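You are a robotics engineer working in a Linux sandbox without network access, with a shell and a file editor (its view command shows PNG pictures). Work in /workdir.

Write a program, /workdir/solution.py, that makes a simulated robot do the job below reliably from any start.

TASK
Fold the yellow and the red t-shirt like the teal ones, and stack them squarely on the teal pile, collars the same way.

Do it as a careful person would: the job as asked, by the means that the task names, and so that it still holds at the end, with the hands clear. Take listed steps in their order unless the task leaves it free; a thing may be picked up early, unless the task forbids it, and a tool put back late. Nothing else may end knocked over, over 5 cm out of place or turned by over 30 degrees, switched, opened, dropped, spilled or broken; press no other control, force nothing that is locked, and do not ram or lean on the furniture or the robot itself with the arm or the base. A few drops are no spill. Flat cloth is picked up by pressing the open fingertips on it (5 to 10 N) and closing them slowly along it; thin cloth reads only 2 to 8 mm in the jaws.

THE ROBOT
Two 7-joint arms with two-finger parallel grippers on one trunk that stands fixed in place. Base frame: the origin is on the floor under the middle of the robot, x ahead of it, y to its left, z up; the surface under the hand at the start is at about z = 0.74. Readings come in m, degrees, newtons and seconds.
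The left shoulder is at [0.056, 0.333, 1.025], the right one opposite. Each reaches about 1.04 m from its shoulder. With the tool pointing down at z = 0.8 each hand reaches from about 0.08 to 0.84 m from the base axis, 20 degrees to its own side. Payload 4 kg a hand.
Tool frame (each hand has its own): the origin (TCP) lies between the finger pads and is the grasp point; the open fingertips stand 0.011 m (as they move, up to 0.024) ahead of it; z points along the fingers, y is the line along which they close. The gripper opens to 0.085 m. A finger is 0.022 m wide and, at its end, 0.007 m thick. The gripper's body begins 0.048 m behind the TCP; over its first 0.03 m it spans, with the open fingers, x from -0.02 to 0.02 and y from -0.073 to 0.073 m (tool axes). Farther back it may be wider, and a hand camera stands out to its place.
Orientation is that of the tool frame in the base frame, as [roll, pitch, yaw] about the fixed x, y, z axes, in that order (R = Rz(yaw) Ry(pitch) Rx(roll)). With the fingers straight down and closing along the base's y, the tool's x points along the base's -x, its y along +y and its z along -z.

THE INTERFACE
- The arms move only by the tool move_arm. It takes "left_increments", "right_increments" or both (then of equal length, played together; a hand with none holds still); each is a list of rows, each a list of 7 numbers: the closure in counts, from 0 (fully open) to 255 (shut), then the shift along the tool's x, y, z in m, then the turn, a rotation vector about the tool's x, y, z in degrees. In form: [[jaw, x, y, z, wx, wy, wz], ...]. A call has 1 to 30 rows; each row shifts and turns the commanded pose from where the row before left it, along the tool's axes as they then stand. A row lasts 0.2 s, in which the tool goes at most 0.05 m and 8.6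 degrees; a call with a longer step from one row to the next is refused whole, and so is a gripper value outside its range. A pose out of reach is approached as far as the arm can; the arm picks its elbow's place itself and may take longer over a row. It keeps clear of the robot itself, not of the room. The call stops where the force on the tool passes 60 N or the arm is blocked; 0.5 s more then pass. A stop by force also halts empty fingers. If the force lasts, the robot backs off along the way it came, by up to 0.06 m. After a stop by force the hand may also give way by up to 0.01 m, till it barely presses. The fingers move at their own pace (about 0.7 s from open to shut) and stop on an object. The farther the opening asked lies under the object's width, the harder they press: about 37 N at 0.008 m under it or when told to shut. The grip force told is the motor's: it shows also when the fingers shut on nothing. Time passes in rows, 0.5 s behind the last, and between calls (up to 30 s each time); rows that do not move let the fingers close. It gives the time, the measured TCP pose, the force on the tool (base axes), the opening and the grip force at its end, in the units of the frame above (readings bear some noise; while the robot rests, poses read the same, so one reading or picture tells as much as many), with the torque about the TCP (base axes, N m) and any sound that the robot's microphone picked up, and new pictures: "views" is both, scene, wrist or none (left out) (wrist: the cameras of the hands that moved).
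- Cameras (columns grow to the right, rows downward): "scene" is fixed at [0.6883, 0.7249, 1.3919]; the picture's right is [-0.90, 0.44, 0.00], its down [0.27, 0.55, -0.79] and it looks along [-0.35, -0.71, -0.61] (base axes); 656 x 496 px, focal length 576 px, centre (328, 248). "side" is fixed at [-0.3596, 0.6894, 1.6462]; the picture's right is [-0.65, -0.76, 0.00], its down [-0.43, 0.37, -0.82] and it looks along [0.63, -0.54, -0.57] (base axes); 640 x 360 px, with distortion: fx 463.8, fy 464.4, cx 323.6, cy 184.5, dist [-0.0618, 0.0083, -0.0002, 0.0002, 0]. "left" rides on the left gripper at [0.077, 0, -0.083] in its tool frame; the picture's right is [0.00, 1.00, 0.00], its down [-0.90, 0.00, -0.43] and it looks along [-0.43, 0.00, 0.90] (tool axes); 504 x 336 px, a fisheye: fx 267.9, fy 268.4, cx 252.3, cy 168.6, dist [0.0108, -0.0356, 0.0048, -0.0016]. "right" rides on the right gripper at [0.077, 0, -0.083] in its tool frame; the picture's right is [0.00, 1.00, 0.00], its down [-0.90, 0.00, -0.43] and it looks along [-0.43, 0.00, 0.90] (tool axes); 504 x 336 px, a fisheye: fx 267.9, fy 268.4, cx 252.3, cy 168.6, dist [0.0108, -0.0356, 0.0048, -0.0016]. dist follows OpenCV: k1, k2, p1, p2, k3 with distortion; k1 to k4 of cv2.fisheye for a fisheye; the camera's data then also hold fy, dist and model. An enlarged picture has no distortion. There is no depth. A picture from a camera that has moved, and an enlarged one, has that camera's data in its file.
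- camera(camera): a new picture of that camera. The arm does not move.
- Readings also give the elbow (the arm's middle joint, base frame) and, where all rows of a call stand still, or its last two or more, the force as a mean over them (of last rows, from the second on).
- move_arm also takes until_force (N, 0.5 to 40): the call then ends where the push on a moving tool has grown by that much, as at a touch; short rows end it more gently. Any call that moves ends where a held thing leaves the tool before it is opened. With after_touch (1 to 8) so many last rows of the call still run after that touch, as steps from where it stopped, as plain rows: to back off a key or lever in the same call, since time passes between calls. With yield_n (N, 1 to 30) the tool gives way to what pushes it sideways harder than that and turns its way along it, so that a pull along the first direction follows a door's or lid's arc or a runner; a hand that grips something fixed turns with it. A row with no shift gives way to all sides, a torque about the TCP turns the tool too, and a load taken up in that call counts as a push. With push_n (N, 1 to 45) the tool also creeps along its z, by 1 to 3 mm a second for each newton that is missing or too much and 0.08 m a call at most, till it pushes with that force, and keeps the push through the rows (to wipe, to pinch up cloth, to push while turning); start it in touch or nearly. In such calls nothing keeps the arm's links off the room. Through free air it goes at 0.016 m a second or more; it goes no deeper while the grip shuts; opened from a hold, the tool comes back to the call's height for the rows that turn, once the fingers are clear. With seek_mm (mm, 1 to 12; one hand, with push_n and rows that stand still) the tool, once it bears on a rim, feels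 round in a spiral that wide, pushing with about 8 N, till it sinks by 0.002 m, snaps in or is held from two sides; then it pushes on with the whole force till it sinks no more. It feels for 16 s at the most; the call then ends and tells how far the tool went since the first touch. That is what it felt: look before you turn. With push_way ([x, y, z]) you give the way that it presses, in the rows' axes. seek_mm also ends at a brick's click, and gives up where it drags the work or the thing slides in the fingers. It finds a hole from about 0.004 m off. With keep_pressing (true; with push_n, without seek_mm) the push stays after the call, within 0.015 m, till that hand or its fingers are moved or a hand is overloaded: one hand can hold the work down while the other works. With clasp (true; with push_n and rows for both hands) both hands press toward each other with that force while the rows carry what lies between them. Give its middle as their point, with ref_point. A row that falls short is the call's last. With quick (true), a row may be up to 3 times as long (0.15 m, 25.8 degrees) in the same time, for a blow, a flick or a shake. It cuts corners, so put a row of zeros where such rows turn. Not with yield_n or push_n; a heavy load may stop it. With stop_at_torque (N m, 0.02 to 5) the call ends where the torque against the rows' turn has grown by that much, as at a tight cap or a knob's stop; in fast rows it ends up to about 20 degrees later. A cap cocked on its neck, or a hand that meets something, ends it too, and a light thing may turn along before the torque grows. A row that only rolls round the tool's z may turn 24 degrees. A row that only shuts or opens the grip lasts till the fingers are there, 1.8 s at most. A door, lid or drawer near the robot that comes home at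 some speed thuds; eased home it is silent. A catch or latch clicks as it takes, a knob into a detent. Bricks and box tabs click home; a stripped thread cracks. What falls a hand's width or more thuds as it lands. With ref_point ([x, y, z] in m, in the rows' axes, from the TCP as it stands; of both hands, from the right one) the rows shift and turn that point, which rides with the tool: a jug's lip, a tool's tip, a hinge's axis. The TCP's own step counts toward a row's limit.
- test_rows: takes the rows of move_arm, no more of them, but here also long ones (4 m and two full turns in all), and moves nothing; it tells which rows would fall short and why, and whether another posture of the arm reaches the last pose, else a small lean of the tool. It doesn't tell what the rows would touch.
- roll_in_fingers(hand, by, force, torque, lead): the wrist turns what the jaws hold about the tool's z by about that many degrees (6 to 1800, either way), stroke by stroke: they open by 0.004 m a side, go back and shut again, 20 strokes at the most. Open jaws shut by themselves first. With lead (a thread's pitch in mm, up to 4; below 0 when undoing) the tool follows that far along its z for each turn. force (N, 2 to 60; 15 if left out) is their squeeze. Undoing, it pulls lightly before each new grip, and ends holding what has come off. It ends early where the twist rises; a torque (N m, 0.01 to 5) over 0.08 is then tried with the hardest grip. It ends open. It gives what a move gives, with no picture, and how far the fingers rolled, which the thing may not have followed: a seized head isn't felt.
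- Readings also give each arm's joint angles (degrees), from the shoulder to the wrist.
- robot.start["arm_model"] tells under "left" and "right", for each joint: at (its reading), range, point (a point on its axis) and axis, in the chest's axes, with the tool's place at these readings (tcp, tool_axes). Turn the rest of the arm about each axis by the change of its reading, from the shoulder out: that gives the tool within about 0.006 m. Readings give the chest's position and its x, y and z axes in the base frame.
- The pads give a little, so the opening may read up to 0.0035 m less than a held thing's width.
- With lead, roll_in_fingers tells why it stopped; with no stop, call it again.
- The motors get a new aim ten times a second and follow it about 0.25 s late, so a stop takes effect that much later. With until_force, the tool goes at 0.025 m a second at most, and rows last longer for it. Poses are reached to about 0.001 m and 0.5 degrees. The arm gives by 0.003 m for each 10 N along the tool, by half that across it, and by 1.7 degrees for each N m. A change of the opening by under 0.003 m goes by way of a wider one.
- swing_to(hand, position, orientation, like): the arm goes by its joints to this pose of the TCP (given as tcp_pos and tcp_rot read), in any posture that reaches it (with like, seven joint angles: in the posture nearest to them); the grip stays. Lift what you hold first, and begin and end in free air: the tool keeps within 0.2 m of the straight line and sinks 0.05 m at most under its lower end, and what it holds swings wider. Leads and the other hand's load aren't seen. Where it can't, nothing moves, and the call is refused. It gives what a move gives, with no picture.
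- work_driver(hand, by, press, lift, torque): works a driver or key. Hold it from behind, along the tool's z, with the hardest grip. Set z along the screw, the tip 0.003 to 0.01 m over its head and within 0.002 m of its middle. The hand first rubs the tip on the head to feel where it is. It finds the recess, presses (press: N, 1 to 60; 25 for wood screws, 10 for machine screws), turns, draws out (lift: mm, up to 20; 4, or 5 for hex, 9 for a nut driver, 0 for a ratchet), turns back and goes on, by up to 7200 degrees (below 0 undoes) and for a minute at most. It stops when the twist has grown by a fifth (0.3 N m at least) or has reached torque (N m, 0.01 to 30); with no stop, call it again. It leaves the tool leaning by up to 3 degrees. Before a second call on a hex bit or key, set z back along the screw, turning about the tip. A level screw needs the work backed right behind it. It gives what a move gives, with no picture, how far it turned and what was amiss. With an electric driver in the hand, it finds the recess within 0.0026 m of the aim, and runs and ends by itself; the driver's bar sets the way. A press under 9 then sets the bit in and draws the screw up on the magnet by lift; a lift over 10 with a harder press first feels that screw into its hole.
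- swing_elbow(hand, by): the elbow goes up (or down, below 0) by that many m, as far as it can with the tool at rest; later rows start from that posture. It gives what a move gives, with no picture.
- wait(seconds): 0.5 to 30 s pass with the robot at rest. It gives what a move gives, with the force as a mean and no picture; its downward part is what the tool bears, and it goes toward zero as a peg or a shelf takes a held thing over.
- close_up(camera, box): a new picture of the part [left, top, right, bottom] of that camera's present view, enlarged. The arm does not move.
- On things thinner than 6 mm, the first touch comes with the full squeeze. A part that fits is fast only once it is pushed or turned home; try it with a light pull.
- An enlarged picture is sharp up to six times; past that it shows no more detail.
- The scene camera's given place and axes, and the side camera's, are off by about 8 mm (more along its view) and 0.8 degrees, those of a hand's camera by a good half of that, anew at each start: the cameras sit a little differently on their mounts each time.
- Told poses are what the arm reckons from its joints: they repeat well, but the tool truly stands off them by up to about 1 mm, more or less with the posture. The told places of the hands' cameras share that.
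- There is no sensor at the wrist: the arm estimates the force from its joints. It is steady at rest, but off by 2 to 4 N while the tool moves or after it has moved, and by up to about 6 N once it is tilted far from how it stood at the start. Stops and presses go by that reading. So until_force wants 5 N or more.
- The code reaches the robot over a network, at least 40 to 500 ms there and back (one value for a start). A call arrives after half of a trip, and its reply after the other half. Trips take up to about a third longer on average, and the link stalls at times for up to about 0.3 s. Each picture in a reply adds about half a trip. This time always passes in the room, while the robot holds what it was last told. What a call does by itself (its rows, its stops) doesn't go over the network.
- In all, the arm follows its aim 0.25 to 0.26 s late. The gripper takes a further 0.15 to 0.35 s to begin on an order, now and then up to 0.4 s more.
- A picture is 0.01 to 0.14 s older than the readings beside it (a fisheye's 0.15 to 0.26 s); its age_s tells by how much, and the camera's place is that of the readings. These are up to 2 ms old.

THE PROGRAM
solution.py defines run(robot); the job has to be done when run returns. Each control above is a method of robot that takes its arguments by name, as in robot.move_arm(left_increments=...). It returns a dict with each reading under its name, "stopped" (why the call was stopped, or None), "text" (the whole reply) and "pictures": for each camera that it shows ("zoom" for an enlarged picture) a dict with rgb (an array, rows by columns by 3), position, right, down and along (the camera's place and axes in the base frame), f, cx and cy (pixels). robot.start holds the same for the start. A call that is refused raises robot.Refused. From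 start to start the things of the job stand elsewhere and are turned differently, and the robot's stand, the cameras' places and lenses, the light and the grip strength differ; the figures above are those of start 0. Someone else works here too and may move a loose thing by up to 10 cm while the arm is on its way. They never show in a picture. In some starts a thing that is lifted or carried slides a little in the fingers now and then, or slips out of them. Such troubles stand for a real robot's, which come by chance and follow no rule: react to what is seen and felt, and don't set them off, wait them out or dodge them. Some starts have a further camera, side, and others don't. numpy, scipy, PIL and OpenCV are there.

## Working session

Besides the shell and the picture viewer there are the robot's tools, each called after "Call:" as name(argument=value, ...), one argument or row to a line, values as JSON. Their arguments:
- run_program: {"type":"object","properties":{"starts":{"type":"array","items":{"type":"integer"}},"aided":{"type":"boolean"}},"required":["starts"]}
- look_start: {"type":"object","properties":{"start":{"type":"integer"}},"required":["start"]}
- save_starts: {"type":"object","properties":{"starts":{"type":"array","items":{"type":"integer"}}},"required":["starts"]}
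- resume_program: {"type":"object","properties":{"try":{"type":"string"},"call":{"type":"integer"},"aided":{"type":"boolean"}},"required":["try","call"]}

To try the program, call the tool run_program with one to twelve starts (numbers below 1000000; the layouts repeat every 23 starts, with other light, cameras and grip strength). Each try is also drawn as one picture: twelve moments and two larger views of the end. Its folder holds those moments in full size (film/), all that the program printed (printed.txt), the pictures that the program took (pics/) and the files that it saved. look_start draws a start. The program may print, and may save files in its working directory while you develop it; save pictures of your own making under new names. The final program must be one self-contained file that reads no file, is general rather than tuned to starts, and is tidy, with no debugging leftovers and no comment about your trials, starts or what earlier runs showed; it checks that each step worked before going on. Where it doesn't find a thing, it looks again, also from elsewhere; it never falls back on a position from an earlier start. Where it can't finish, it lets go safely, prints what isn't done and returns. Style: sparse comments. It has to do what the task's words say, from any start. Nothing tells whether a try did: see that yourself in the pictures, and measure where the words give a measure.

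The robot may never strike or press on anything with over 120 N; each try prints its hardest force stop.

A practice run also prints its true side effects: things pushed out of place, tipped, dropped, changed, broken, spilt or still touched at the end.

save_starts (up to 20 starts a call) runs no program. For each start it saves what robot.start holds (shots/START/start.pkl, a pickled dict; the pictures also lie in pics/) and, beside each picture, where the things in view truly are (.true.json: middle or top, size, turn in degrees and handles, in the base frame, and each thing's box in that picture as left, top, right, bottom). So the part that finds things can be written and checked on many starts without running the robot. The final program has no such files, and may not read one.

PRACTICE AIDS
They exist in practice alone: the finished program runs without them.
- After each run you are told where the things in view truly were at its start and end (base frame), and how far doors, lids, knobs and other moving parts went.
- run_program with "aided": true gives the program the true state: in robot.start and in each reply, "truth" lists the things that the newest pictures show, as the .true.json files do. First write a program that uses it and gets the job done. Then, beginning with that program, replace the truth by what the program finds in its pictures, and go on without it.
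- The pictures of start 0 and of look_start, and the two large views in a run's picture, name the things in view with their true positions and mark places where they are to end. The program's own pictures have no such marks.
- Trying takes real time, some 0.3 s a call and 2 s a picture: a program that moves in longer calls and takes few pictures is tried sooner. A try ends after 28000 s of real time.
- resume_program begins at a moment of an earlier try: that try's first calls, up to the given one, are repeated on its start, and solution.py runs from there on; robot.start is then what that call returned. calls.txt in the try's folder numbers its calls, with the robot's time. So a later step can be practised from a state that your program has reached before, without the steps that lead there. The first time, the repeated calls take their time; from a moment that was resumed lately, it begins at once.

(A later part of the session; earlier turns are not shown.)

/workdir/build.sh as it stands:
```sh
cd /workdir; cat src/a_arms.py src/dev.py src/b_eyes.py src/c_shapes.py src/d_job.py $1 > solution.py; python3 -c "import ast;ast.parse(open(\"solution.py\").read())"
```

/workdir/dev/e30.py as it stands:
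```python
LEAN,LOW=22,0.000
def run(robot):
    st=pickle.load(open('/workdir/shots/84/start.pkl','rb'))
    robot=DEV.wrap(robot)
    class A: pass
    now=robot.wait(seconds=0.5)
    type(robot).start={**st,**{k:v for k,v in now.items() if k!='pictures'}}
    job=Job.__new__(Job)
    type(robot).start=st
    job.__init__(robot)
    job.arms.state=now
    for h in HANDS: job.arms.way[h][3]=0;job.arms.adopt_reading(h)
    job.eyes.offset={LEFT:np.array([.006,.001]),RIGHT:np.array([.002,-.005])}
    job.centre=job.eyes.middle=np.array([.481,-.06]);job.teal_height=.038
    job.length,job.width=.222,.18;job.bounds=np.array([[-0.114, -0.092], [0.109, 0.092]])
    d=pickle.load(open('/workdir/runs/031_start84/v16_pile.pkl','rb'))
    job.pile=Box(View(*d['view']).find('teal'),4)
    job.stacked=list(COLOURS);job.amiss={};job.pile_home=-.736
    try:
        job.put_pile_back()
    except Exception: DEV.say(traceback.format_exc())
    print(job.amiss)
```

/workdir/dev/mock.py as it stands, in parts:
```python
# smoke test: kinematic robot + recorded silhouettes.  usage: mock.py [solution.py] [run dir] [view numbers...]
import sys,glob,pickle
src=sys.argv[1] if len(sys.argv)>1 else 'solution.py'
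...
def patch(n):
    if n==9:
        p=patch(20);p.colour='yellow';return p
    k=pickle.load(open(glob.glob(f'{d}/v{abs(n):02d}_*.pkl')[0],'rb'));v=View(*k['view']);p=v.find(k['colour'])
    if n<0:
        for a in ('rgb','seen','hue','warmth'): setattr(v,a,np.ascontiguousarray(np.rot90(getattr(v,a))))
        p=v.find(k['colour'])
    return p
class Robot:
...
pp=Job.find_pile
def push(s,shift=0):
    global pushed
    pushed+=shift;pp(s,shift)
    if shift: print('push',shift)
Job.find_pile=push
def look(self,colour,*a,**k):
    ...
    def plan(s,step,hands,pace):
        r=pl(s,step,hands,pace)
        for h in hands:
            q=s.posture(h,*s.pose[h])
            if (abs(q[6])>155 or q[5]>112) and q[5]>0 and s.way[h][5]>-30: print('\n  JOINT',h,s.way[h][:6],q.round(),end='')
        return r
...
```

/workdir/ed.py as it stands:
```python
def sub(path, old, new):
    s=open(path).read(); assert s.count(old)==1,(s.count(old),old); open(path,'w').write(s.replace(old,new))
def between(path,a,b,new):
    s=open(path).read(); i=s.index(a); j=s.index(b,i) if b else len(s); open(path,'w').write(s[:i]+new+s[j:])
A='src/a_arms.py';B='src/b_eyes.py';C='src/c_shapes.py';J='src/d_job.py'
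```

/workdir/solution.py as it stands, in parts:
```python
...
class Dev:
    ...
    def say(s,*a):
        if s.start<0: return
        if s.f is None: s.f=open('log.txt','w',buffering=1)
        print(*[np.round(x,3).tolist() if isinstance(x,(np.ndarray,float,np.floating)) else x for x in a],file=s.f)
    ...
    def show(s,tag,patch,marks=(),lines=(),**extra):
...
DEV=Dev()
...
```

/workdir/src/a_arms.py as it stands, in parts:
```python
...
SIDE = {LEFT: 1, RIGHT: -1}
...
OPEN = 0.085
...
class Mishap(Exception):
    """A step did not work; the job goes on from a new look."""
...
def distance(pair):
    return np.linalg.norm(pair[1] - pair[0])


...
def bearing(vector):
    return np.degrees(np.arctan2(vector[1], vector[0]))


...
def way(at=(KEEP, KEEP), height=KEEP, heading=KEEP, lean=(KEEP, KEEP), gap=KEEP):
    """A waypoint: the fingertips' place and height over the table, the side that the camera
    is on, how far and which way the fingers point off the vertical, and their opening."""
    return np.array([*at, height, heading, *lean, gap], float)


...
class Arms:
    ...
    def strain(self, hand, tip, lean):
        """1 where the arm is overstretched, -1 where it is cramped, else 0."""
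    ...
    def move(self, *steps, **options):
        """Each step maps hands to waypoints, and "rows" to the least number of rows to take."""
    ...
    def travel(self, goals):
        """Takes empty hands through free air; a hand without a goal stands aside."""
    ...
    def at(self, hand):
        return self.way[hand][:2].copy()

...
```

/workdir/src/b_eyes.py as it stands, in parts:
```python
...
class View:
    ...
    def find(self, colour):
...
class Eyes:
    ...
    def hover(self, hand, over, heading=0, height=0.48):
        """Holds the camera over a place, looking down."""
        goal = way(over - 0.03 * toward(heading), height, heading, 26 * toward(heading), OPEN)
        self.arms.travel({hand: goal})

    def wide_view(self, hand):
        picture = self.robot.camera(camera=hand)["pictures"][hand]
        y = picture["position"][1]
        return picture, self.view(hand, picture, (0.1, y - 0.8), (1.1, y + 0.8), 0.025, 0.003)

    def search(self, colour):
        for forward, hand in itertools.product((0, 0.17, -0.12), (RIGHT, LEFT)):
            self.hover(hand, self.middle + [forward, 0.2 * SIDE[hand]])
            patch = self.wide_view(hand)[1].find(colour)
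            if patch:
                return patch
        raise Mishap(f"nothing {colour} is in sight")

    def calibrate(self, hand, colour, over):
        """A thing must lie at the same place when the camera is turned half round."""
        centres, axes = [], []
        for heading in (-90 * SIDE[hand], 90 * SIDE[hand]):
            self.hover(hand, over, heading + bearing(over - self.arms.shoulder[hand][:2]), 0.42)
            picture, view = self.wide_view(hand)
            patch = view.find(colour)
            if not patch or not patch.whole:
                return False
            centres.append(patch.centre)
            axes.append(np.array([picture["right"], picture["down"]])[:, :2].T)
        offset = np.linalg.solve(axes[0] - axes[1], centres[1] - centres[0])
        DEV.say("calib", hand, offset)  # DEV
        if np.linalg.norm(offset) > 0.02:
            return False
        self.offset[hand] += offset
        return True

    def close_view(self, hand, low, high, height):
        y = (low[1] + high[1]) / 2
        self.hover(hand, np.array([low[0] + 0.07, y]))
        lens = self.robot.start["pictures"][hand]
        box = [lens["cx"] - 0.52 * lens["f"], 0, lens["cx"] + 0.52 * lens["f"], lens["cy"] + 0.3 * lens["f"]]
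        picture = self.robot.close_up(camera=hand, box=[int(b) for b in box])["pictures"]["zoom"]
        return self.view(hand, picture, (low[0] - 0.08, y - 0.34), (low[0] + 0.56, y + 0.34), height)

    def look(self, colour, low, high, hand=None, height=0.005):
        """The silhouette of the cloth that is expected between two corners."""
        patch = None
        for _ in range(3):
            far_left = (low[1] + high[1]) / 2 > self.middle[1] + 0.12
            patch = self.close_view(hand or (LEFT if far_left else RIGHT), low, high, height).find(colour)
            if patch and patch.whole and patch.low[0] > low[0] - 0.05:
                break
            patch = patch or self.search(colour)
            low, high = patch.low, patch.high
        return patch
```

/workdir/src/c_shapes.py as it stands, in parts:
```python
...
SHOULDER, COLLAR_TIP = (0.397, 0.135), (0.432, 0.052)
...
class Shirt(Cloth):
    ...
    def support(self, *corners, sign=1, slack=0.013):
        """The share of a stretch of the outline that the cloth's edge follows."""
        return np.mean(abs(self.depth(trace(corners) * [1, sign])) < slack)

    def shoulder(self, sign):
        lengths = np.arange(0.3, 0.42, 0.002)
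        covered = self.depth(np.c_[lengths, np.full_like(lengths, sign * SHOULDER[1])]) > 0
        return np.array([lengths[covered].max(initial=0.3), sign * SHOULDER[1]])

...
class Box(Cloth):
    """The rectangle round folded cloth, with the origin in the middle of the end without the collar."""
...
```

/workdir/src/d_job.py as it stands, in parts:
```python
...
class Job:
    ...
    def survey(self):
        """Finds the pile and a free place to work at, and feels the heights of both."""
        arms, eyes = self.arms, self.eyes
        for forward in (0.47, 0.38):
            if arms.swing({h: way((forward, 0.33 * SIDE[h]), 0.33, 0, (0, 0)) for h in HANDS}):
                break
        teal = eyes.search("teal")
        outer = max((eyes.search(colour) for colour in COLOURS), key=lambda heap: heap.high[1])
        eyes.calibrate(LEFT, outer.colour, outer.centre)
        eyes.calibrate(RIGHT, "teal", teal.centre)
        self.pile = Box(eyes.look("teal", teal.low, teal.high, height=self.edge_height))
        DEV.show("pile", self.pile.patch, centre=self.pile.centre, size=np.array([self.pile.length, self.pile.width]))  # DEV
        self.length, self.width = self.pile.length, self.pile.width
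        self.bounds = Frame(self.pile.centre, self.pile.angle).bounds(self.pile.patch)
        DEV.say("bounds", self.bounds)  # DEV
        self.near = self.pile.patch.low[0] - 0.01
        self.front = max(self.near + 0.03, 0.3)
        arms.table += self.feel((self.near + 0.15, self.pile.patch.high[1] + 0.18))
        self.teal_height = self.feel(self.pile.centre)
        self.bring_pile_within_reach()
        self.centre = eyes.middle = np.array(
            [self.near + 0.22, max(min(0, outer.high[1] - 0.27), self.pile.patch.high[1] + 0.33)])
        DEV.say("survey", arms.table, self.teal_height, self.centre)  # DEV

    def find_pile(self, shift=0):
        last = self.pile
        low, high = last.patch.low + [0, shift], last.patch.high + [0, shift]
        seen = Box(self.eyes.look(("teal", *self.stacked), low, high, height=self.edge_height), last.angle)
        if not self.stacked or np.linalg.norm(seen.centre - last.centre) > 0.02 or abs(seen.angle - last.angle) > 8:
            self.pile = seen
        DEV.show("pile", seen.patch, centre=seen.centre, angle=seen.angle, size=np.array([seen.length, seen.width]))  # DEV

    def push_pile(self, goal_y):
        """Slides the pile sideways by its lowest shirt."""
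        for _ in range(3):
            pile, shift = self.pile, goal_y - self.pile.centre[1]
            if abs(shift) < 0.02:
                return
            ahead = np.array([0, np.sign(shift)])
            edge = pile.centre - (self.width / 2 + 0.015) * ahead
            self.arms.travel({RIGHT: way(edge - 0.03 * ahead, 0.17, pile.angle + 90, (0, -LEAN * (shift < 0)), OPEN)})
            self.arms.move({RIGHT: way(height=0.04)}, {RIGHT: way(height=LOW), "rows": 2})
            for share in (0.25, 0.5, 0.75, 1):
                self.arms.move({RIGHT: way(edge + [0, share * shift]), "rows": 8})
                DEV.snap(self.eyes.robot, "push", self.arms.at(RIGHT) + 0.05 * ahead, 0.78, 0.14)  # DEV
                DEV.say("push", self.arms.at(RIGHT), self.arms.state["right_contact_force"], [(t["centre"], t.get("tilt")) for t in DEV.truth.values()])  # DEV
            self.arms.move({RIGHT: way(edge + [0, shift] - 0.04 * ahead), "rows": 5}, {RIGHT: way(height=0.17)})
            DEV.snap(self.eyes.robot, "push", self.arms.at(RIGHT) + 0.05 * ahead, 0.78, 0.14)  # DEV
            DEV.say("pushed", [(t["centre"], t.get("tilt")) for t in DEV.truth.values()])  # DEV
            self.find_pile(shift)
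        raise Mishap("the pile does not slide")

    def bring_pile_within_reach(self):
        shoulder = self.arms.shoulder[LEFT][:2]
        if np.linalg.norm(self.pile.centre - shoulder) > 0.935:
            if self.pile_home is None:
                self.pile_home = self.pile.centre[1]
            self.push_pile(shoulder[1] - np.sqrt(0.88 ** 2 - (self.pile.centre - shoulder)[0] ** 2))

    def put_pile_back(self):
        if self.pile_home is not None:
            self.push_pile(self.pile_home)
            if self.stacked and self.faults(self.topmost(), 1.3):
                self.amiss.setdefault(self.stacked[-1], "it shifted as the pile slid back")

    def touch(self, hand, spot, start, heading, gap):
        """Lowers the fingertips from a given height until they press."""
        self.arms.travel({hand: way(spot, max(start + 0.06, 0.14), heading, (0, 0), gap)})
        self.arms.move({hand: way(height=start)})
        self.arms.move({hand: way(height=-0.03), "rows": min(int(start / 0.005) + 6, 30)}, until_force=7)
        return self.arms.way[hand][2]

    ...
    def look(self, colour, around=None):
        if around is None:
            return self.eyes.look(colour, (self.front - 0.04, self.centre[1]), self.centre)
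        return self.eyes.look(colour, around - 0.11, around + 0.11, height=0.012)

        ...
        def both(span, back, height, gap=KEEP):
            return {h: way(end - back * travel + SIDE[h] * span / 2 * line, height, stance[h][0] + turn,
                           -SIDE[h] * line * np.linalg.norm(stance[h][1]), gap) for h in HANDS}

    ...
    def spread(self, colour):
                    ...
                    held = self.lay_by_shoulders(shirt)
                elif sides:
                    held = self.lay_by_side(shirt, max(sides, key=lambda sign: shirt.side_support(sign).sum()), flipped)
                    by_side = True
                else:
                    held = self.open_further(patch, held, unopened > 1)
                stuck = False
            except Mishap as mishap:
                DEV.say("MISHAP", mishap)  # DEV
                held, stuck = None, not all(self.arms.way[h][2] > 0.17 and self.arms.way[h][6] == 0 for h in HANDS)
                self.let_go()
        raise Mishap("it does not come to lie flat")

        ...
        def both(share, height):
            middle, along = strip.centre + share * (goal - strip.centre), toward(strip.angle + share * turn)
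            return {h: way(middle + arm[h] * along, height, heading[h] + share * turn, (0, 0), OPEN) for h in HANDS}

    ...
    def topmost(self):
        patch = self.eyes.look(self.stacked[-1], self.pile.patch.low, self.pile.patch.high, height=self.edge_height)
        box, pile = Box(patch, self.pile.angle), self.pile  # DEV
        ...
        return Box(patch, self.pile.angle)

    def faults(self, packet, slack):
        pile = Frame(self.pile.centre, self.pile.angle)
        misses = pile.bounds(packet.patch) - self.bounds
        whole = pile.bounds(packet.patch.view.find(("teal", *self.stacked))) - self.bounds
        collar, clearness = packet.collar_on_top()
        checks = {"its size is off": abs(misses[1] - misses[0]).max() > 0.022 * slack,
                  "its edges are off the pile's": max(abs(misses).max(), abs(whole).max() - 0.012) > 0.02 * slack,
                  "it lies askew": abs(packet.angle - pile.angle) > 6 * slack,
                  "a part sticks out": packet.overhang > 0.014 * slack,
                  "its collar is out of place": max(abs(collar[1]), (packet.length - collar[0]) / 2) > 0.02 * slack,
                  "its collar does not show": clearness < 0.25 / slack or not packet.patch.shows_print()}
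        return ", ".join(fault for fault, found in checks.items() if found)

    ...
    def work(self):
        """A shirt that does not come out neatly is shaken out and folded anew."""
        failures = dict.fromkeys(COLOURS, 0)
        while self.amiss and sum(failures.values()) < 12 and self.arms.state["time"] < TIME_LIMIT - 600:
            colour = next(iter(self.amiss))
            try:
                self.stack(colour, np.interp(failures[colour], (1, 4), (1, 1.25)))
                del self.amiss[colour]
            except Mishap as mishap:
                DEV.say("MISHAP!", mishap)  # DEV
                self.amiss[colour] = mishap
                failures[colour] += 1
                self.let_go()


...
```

```bash
cd /workdir && python3 - <<'E'
from ed import *
between(J,'    def find_pile(self, shift=0):','    def bring_pile_within_reach','''    def find_pile(self, shift=0):
        last = self.pile
        low, high = last.patch.low + [0, shift], last.patch.high + [0, shift]
        seen = Box(self.eyes.look(("teal", *self.stacked), low, high, height=self.edge_height), last.angle)
        if not self.stacked or distance((seen.centre, last.centre)) > 0.02 or abs(seen.angle - last.angle) > 8:
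            self.pile = seen
        DEV.show("pile", seen.patch, centre=seen.centre, angle=seen.angle, size=np.array([seen.length, seen.width]))  # DEV
        return seen

    def push_pile(self, goal_y):
        """Slides the pile sideways by the foot of its lowest shirt; higher up, the fingers would ride over it."""
        arms = self.arms
        for _ in range(4):
            shift = goal_y - self.pile.centre[1]
            if abs(shift) < 0.02:
                return
            ahead = np.array([0, np.sign(shift)])
            edge = self.pile.centre - (self.width / 2 + 0.015) * ahead
            arms.travel({RIGHT: way(edge - 0.03 * ahead, 0.17, self.pile.angle + 90, (0, -19 * (shift < 0)), OPEN)})
            arms.move({RIGHT: way(height=0.04)}, {RIGHT: way(height=0.001 if shift < 0 else 0.005), "rows": 2})
            for share in (0.25, 0.5, 0.75, 1):
                arms.move({RIGHT: way(edge + [0, share * shift]), "rows": 8})
                if arms.state["right_contact_force"][2] > 9:
                    break
            with contextlib.suppress(Mishap):
                arms.move({RIGHT: way(arms.at(RIGHT) - 0.04 * ahead), "rows": 5})
            arms.move({RIGHT: way(height=0.17)})
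            self.find_pile(share * shift)
        raise Mishap("the pile does not slide")

''')
between(J,'    def put_pile_back(self):','    def touch(','''    def put_pile_back(self):
        if self.pile_home is None:
            return
        width = self.find_pile().width
        self.push_pile(self.pile_home)
        if self.find_pile().width > width + 0.012 or self.stacked and self.faults(self.topmost(), 1.3):
            raise Mishap("the shirts shifted as the pile slid back")

''')
sub(J,'abs(misses[1] - misses[0]).max() > 0.022 * slack','abs(misses[1] - misses[0]).max() > 0.02 * slack')
sub(J,'packet.overhang > 0.014 * slack','packet.overhang > 0.012 * slack')
sub(J,'''                DEV.say("MISHAP", mishap)  # DEV
''','''                DEV.say("MISHAP", mishap)  # DEV
                print(f"Gripping the {colour} t-shirt anew: {mishap}.")
''')
sub(J,'''                DEV.say("MISHAP!", mishap)  # DEV
''','''                DEV.say("MISHAP!", mishap)  # DEV
                print(f"The {colour} t-shirt has to be folded anew: {mishap}.")
''')
E
cat > final.sh <<'E'
cd /workdir; cat src/a_arms.py src/b_eyes.py src/c_shapes.py src/d_job.py | grep -v '# DEV$' > solution.py
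python3 -c "import ast;ast.parse(open('solution.py').read())"; grep -n DEV solution.py; awk 'length>120{print FILENAME":"NR": "length}' solution.py
E
sh final.sh; python3 -m pyflakes solution.py; python3 -m pycodestyle --max-line-length=120 solution.py | head; sed -n 70,100p dev/mock.py
```

```text
solution.py:555: 123
solution.py:733: 121
solution.py:838: 125
solution.py:909: 123
solution.py:994: 122
    Arms.plan=plan
    Arms.move=move
r=Robot();run(r);print('\ncalls',r.n)
python3.13: No module named pyflakes
python3.13: No module named pycodestyle
```

```bash
cd /workdir && grep -h "^calib" runs/0{25,26,27,28,30,31}_start*/log.txt | python3 -c "
import sys,numpy as np
v=[np.hypot(*eval(l[l.index('['):])) for l in sys.stdin];print(len(v),np.sort(v)[-12:].round(4),np.median(v))"; for d in runs/031_start*; do grep -c "^calib" $d/log.txt; done | xargs; for n in 555 733 838 909 994; do sed -n ${n}p solution.py; done; grep -n "quick\|pace\|\.area\|hand=None\|hand or\|least" solution.py
```

```text
108 [0.0086 0.0089 0.0089 0.0089 0.0091 0.0094 0.0094 0.0094 0.0094 0.0094
 0.0103 0.011 ] 0.004242640687119285
2 2 2 2 2 2 2 2 2 2 2 2
        return (self.cover > 0.85 and self.spill < 0.04 and self.support(SHOULDER, COLLAR_TIP, sign=sign, slack=0.02) > 0.8
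        press = {h: np.interp(np.linalg.norm(arms.at(h) - arms.shoulder[h][:2]), (0.5, 0.75), (0, 0.002)) for h in grips}
        arms.move({**both(span, 0, 0.008, 0.035), "rows": 2}, {"rows": 1}, both(span, -0.035, 0.02), both(span, -0.04, 0.11))
        """Carries edges over in an arc. A grip is an edge, its way in, its distance to the fold and its landing height."""
        slant = next((a for a in range(40, 60, 2) if not any(arms.strain(LEFT, tip, -a * pile.side) for tip in tips)), 60)
144:        for point in np.linspace(self.way[hand], goal, count + 1)[1:]:
154:    def plan(self, step, hands, pace):
161:                         np.linalg.norm(both[:, 4:], axis=1).max() / 8.4) / pace
163:                ways = {h: np.linspace(self.way[h], goals[h], count + 1)[1:] for h in hands}
171:        """Each step maps hands to waypoints, and "rows" to the least number of rows to take."""
178:            pace = 2.5 if options.get("quick") else 1
179:            rows = [row for step in steps for row in self.plan(step, hands, pace)]
238:    def holds(self, hand, least=0.001):
239:        return self.state[hand + "_gripper_width"] > least
322:        self.area = mask.sum() * view.pixel ** 2
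419:    def look(self, colour, low, high, hand=None, height=0.005):
424:            patch = self.close_view(hand or (LEFT if far_left else RIGHT), low, high, height).find(colour)
442:    return np.vstack([np.linspace(a, b, int(np.linalg.norm(b - a) / step) + 1, endpoint=False)
491:        slanted = neckline + np.outer(np.linspace(-0.2, 0.2, 11), offsets)
725:    def pinch(self, grips, stance, bite=0.03, floor=0, least=0.0018):
743:            loose = {h: grip for h, grip in loose.items() if not arms.holds(h, least)}
965:        arms.move(*(both(share, 0.002) for share in np.linspace(0, 1, 15)[1:]), {"rows": 2}, both(1, 0.12))
```

```bash
cd /workdir && python3 - <<'E'
from ed import *
sub(A,'def plan(self, step, hands, pace):','def plan(self, step, hands):')
sub(A,'.max() / 8.4) / pace','.max() / 8.4)')
sub(A,'''            pace = 2.5 if options.get("quick") else 1
''','')
sub(A,'self.plan(step, hands, pace)','self.plan(step, hands)')
sub(B,'''        self.area = mask.sum() * view.pixel ** 2
''','''        self.area = mask.sum() * view.pixel ** 2  # DEV
''')
sub(B,'def look(self, colour, low, high, hand=None, height=0.005):','def look(self, colour, low, high, height=0.005):')
sub(B,'''            far_left = (low[1] + high[1]) / 2 > self.middle[1] + 0.12
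            patch = self.close_view(hand or (LEFT if far_left else RIGHT), low, high, height).find(colour)''',
'''            hand = LEFT if (low[1] + high[1]) / 2 > self.middle[1] + 0.12 else RIGHT
            patch = self.close_view(hand, low, high, height).find(colour)''')
between(B,'    def calibrate(','    def close_view','''    def camera_error(self, hand, colour, over):
        """A thing must lie at the same place when the camera is turned half round."""
        centres, axes = [], []
        for heading in (-90 * SIDE[hand], 90 * SIDE[hand]):
            self.hover(hand, over, heading + bearing(over - self.arms.shoulder[hand][:2]), 0.42)
            picture, view = self.wide_view(hand)
            patch = view.find(colour)
            if not patch or not patch.whole:
                return None
            centres.append(patch.centre)
            axes.append(np.array([picture["right"], picture["down"]])[:, :2].T)
        return np.linalg.solve(axes[0] - axes[1], centres[1] - centres[0])

    def calibrate(self, hand, patch):
        for likely in (0.013, 0.02):
            error = self.camera_error(hand, patch.colour, patch.centre)
            DEV.say("calib", hand, error)  # DEV
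            if error is not None and np.linalg.norm(error) < likely:
                self.offset[hand] += error
                return
            patch = self.search(patch.colour)

''')
sub(J,'''        eyes.calibrate(LEFT, outer.colour, outer.centre)
        eyes.calibrate(RIGHT, "teal", teal.centre)''','''        eyes.calibrate(LEFT, outer)
        eyes.calibrate(RIGHT, teal)''')
sub(C,'''        return (self.cover > 0.85 and self.spill < 0.04 and self.support(SHOULDER, COLLAR_TIP, sign=sign, slack=0.02) > 0.8
''','''        return (self.cover > 0.85 and self.spill < 0.04
                and self.support(SHOULDER, COLLAR_TIP, sign=sign, slack=0.02) > 0.8
''')
sub(J,'np.interp(np.linalg.norm(arms.at(h) - arms.shoulder[h][:2]), (0.5','np.interp(distance((arms.at(h), arms.shoulder[h][:2])), (0.5')
sub(J,'''{"rows": 1}, both(span, -0.035, 0.02), both(span, -0.04, 0.11))''','''{"rows": 1},
                  both(span, -0.035, 0.02), both(span, -0.04, 0.11))''')
sub(J,'"""Carries edges over in an arc. A grip is an edge, its way in, its distance to the fold and its landing height."""','"""Carries edges over in an arc. A grip is (edge, way in, distance to the fold, landing height)."""')
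sub(J,'''        slant = next((a for a in range(40, 60, 2) if not any(arms.strain(LEFT, tip, -a * pile.side) for tip in tips)), 60)
''','''        slant = next((lean for lean in range(40, 60, 2)
                      if not any(arms.strain(LEFT, tip, -lean * pile.side) for tip in tips)), 60)
''')
sub(J,'''        if not self.stacked or distance((seen.centre, last.centre)) > 0.02 or abs(seen.angle - last.angle) > 8:
''','''        moved = shift or distance((seen.centre, last.centre)) > 0.02 or abs(seen.angle - last.angle) > 8
        if moved or not self.stacked:
''')
E
sh final.sh; timeout 100 python3 dev/mock.py; FAR=1 timeout 100 python3 dev/mock.py | cut -c1-200 | head -20; sh build.sh dev/e30.py
```

```text
Traceback (most recent call last):
  File "/workdir/dev/mock.py", line 72, in <module>
    r=Robot();run(r);print('\ncalls',r.n)
              ~~~^^^
  File "<string>", line 1093, in run
  File "<string>", line 641, in survey
  File "/workdir/dev/mock.py", line 45, in look
    if os.environ.get('FAR'):
       ^^
NameError: name 'os' is not defined. Did you forget to import 'os'?
Traceback (most recent call last):
  File "/workdir/dev/mock.py", line 72, in <module>
    r=Robot();run(r);print('\ncalls',r.n)
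              ~~~^^^
  File "<string>", line 1093, in run
  File "<string>", line 641, in survey
  File "/workdir/dev/mock.py", line 45, in look
    if os.environ.get('FAR'):
       ^^
NameError: name 'os' is not defined. Did you forget to import 'os'?
```

Call:
resume_program(
  try="031_start84",
  call=315,
  aided=true,
)

```text
start 84: the program ran to its end; ended at 962 s after 19 calls; force stops 0; side effects: none; picture: runs/036_start84/film.png
truly, at the start (base frame, m): yellow t-shirt middle [0.492, -0.038, 0.766], its own corners (two of the hem, then the upper outer ends) [[0.509, -0.048, 0.741], [0.485, 0.015, 0.741], [0.469, 0.054, 0.745], [0.545, -0.121, 0.741]], the middle of its top edge [0.511, 0.075, 0.741], 24% lying open; red t-shirt middle [0.71, -0.703, 0.766], its own corners (two of the hem, then the upper outer ends) [[0.727, -0.694, 0.741], [0.661, -0.68, 0.741], [0.62, -0.672, 0.745], [0.809, -0.704, 0.741]], the middle of its top edge [0.625, -0.625, 0.741], 24% lying open; folded teal t-shirt middle [0.385, -0.735, 0.771], turned -89.0 degrees; folded teal t-shirt middle [0.395, -0.731, 0.75], turned -91.0 degrees
truly, at the end (base frame, m): yellow t-shirt middle [0.381, -0.73, 0.792], its own corners (two of the hem, then the upper outer ends) [[0.48, -0.71, 0.786], [0.48, -0.756, 0.787], [0.429, -0.681, 0.797], [0.423, -0.687, 0.79]], the middle of its top edge [0.497, -0.733, 0.783], 27% lying open; red t-shirt middle [0.38, -0.734, 0.814], its own corners (two of the hem, then the upper outer ends) [[0.478, -0.721, 0.798], [0.472, -0.775, 0.807], [0.422, -0.731, 0.814], [0.444, -0.778, 0.824]], the middle of its top edge [0.486, -0.735, 0.796], 26% lying open
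{}
```

```bash
cd /workdir; grep -E 'Trace|Error|SHOW| e\[' runs/036_start84/log.txt | cut -c1-200
```

```text
  [2] n1 t=935.8 real=2 l [0.469 0.33  1.032] e[-1  0  1] w85.1 F[-1  0  1] q[ 0 15  0 92  0 73  0] r [ 0.302 -0.485  1.234] e[0 0 0] w85.1 F[-3 -1  0] q[-80 -16 -14  90 -28  94  61]
SHOW v01_pile ('teal', 'yellow', 'red') call 3 centre [0.383, -0.486] angle 4.846 size [0.223, 0.183] top None
  [5] n1 t=940.8 real=5 l [0.471 0.33  1.031] e[1 0 0] w85.1 F[ 0 -1  1] q[ 0 15  0 92  0 73  0] r [ 0.382 -0.349  0.925] e[ 0 -1  0] w85.1 F[-3 -2  1] q[ -9  16 -28 119  31  57  56]
  [6] n5 t=942.5 real=6 r [ 0.382 -0.348  0.755] e[ 0  0 -1] w85.1 F[-2  1  1] q[  5  40 -13 128  57  32  25]
  [7] n8 t=944.7 real=23 r [ 0.381 -0.44   0.755] e[-1  0 -1] w85.1 F[-1  2  2] q[ -7  38  -7 130  66  26  32]
  [8] n8 t=946.9 real=45 r [ 0.381 -0.502  0.755] e[ 0  0 -1] w85.1 F[0 1 2] q[-16  39  -4 129  69  23  40]
  [9] n8 t=949.1 real=65 r [ 0.381 -0.564  0.755] e[-1  1 -1] w85.1 F[0 2 4] q[-25  39  -3 125  69  21  50]
  [10] n8 t=951.3 real=84 r [ 0.381 -0.626  0.755] e[-1  1 -1] w85.1 F[-1  2 -2] q[-35  41  -5 120  66  22  62]
  [11] n5 t=953.0 real=85 r [ 0.381 -0.586  0.755] e[-1  1 -1] w85.1 F[0 0 2] q[-28  40  -4 124  68  21  54]
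  [12] n4 t=954.6 real=86 r [ 0.382 -0.586  0.925] e[1 1 0] w85.1 F[-1  0  3] q[-45  19 -24 114  36  47  92]
  [14] n1 t=959.9 real=89 l [0.47  0.33  1.032] e[0 1 1] w85.1 F[-1  0 -1] q[ 0 15  0 92  0 73  0] r [ 0.303 -0.734  1.235] e[1 0 1] w85.1 F[-2 -1  1] q[-54  17  34  60 -36 102  77]
SHOW v02_pile ('teal', 'yellow', 'red') call 15 centre [0.389, -0.734] angle 2.738 size [0.224, 0.183] top None
  [16] n1 t=960.9 real=91 l [0.47  0.329 1.031] e[ 0 -1  0] w85.1 F[ 0 -1  0] q[ 0 15  0 92  0 74  0] r [ 0.308 -0.732  1.234] e[0 0 0] w85.1 F[-1  0 -1] q[-53  17  34  60 -36 101  77]
SHOW v03_pile ('teal', 'yellow', 'red') call 17 centre [0.389, -0.735] angle 2.738 size [0.224, 0.183] top None
  [18] n1 t=962.0 real=92 l [0.47  0.33  1.032] e[0 0 1] w85.1 F[0 0 0] q[ 0 15  0 92  0 73  0] r [ 0.308 -0.732  1.234] e[0 0 0] w85.1 F[-1  0 -2] q[-53  17  34  60 -36 101  77]
SHOW v04_placed red call 19 size [0.22, 0.181, 0.006] off [-0.004, -0.0, -0.003, 0.005] turn 1.456 collar [0.218, -0.01] pile [0.389, -0.734, 2.738] top 0.836
```

```bash
cd /workdir && sed -i 's/^import sys,glob,pickle$/import sys,glob,pickle,os/' dev/mock.py; sh final.sh; timeout 100 python3 dev/mock.py; FAR=1 timeout 100 python3 dev/mock.py | cut -c1-200 | head -8; cp solution.py tmp/final_037.py; sed -n 236,262p solution.py; sed -n 424,440p solution.py; sed -n 604,620p solution.py; tail -50 solution.py
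```

```text
calls 130
push 0.2537983886502343
The yellow t-shirt has to be folded anew: its edges are off the pile's.
The yellow t-shirt has to be folded anew: it does not come to lie flat.
The yellow t-shirt has to be folded anew: it does not come to lie flat.
The yellow t-shirt has to be folded anew: it does not come to lie flat.

    def holds(self, hand, least=0.001):
        return self.state[hand + "_gripper_width"] > least

    def heading_for(self, hand, at, goal, closing, turn=0, away=(0, 0)):
        """Of the two headings that close the fingers along a line, the one that suits the wrist."""
        first, last = (bearing(place - self.shoulder[hand][:2]) for place in (at, goal))
        nearest = first + wrap(bearing(closing) + 90 - first, 180)

        def cost(heading):
            twist = max(abs(heading - first), abs(heading + turn - last))
            return twist + 10 * max(twist - 125, 0) - 100 * toward(heading) @ away

        return min(nearest + np.array([-180, 0, 180]), key=cost)


PIXEL = 0.001


def project(picture, points):
    ray = points - np.float32(picture["position"])
    x, y, z = (ray @ np.float32(picture[axis]) for axis in ("right", "down", "along"))
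    if picture.get("model") == "fisheye":
        radius = np.hypot(x, y) + 1e-9
        angle = np.minimum(np.arctan2(radius, z), 1.4)
        scale = angle * np.polyval([*picture["dist"][::-1], 1], angle ** 2) / radius
    else:
        for _ in range(3):
            hand = LEFT if (low[1] + high[1]) / 2 > self.middle[1] + 0.12 else RIGHT
            patch = self.close_view(hand, low, high, height).find(colour)
            if patch and patch.whole and patch.low[0] > low[0] - 0.05:
                break
            patch = patch or self.search(colour)
            low, high = patch.low, patch.high
        return patch


# Half the outline of a flat t-shirt: distance from the hem, distance from the middle line.
HEM_CORNER, ARMPIT, CUFF, SLEEVE_TIP = (0, 0.154), (0.265, 0.154), (0.256, 0.193), (0.34, 0.235)
SHOULDER, COLLAR_TIP = (0.397, 0.135), (0.432, 0.052)
HALF_OUTLINE = np.array([(0, 0), HEM_CORNER, ARMPIT, CUFF, SLEEVE_TIP, SHOULDER, (0.419, 0.068),
                         COLLAR_TIP, (0.422, 0.03), (0.42, 0)])
OUTLINE = np.vstack([HALF_OUTLINE, HALF_OUTLINE[::-1] * [1, -1]])



# The fingertips' way as they drape a hanging packet on the pile: ahead of its middle, above its top.
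DRAPE = np.array([(0.137, 0.27), (0.137, 0.218), (0.107, 0.193), (0.035, 0.122), (-0.031, 0.055), (-0.056, 0.02)])
# A folded shirt is thinner at the collar than at the fold.
DRAPE_PER_SHIRT = np.c_[np.full(6, -0.007), (0.028, 0.009, 0.009, 0.014, 0.022, 0.024)]


class Job:
    def __init__(self, robot):
        self.arms = Arms(robot)
        self.eyes = Eyes(robot, self.arms)
        self.near = self.front = self.centre = None
        self.pile = self.pile_home = self.length = self.width = self.bounds = None
        self.teal_height = 0.04
        self.stacked = []
        self.amiss = dict.fromkeys(COLOURS, "it is not folded")
            if self.faults(packet, 1.5):
                self.amiss[self.stacked.pop()] = "it was upset"
                self.take_off(packet.patch, self.pile.centre + [0.3, 0.08])
                self.find_pile()
        self.bring_pile_within_reach()

    def stack(self, colour, slack):
        if colour in self.stacked:
            self.stacked.remove(colour)
        strip = self.fold_in_half(self.fold_sides(*self.spread(colour)))
        self.check_pile()
        self.carry(self.find_packet(strip), strip.place((strip.length, 0)))
        self.stacked.append(colour)
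        packet = self.topmost()
        if not self.faults(packet, 1.3 * slack):
            self.pat(packet)
            packet = self.topmost()
        if self.faults(packet, slack):
            raise Mishap(self.faults(packet, slack))

    def check_time(self):
        if self.arms.state["time"] > TIME_LIMIT:
            raise Mishap("time is up")

    def work(self):
        """A shirt that does not come out neatly is shaken out and folded anew."""
        failures = dict.fromkeys(COLOURS, 0)
        while self.amiss and sum(failures.values()) < 12 and self.arms.state["time"] < TIME_LIMIT - 600:
            colour = next(iter(self.amiss))
            try:
                self.stack(colour, np.interp(failures[colour], (1, 4), (1, 1.25)))
                del self.amiss[colour]
            except Mishap as mishap:
                print(f"The {colour} t-shirt has to be folded anew: {mishap}.")
                self.amiss[colour] = mishap
                failures[colour] += 1
                self.let_go()


def run(robot):
    job = Job(robot)
    try:
        job.survey()
        job.work()
        job.put_pile_back()
    except Mishap as mishap:
        print(f"The job is not finished: {mishap}.")
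        job.let_go()
    for colour, trouble in job.amiss.items():
        print(f"The {colour} t-shirt is not neatly on the pile: {trouble}.")Traceback (most recent call last):
  File "/workdir/dev/mock.py", line 72, in <module>
    r=Robot();run(r);print('\ncalls',r.n)
              ~~~^^^
  File "<string>", line 1095, in run
  File "<string>", line 692, in put_pile_back
AttributeError: 'NoneType' object has no attribute 'width'
```

```bash
cd /workdir && python3 - <<'E'
from ed import *
s=open(C).read().rstrip('\n')+'\n\n\n';open(C,'w').write(s)
sub('dev/mock.py',"""    pushed+=shift;pp(s,shift)
    if shift: print('push',shift)""","""    pushed+=shift
    if shift: print('push',shift)
    return pp(s,shift)""")
E
sh final.sh; python3 -c "
s=open('/workdir/solution.py').read();print('\n\n\n\n' in s, len(s.splitlines()))"; FAR=1 timeout 100 python3 dev/mock.py | cut -c1-200 | tail -4; cp solution.py tmp/final_037.py
```

```text
False 1100
The yellow t-shirt is not neatly on the pile: it does not come to lie flat.
The red t-shirt is not neatly on the pile: it is not folded.

calls 932
```

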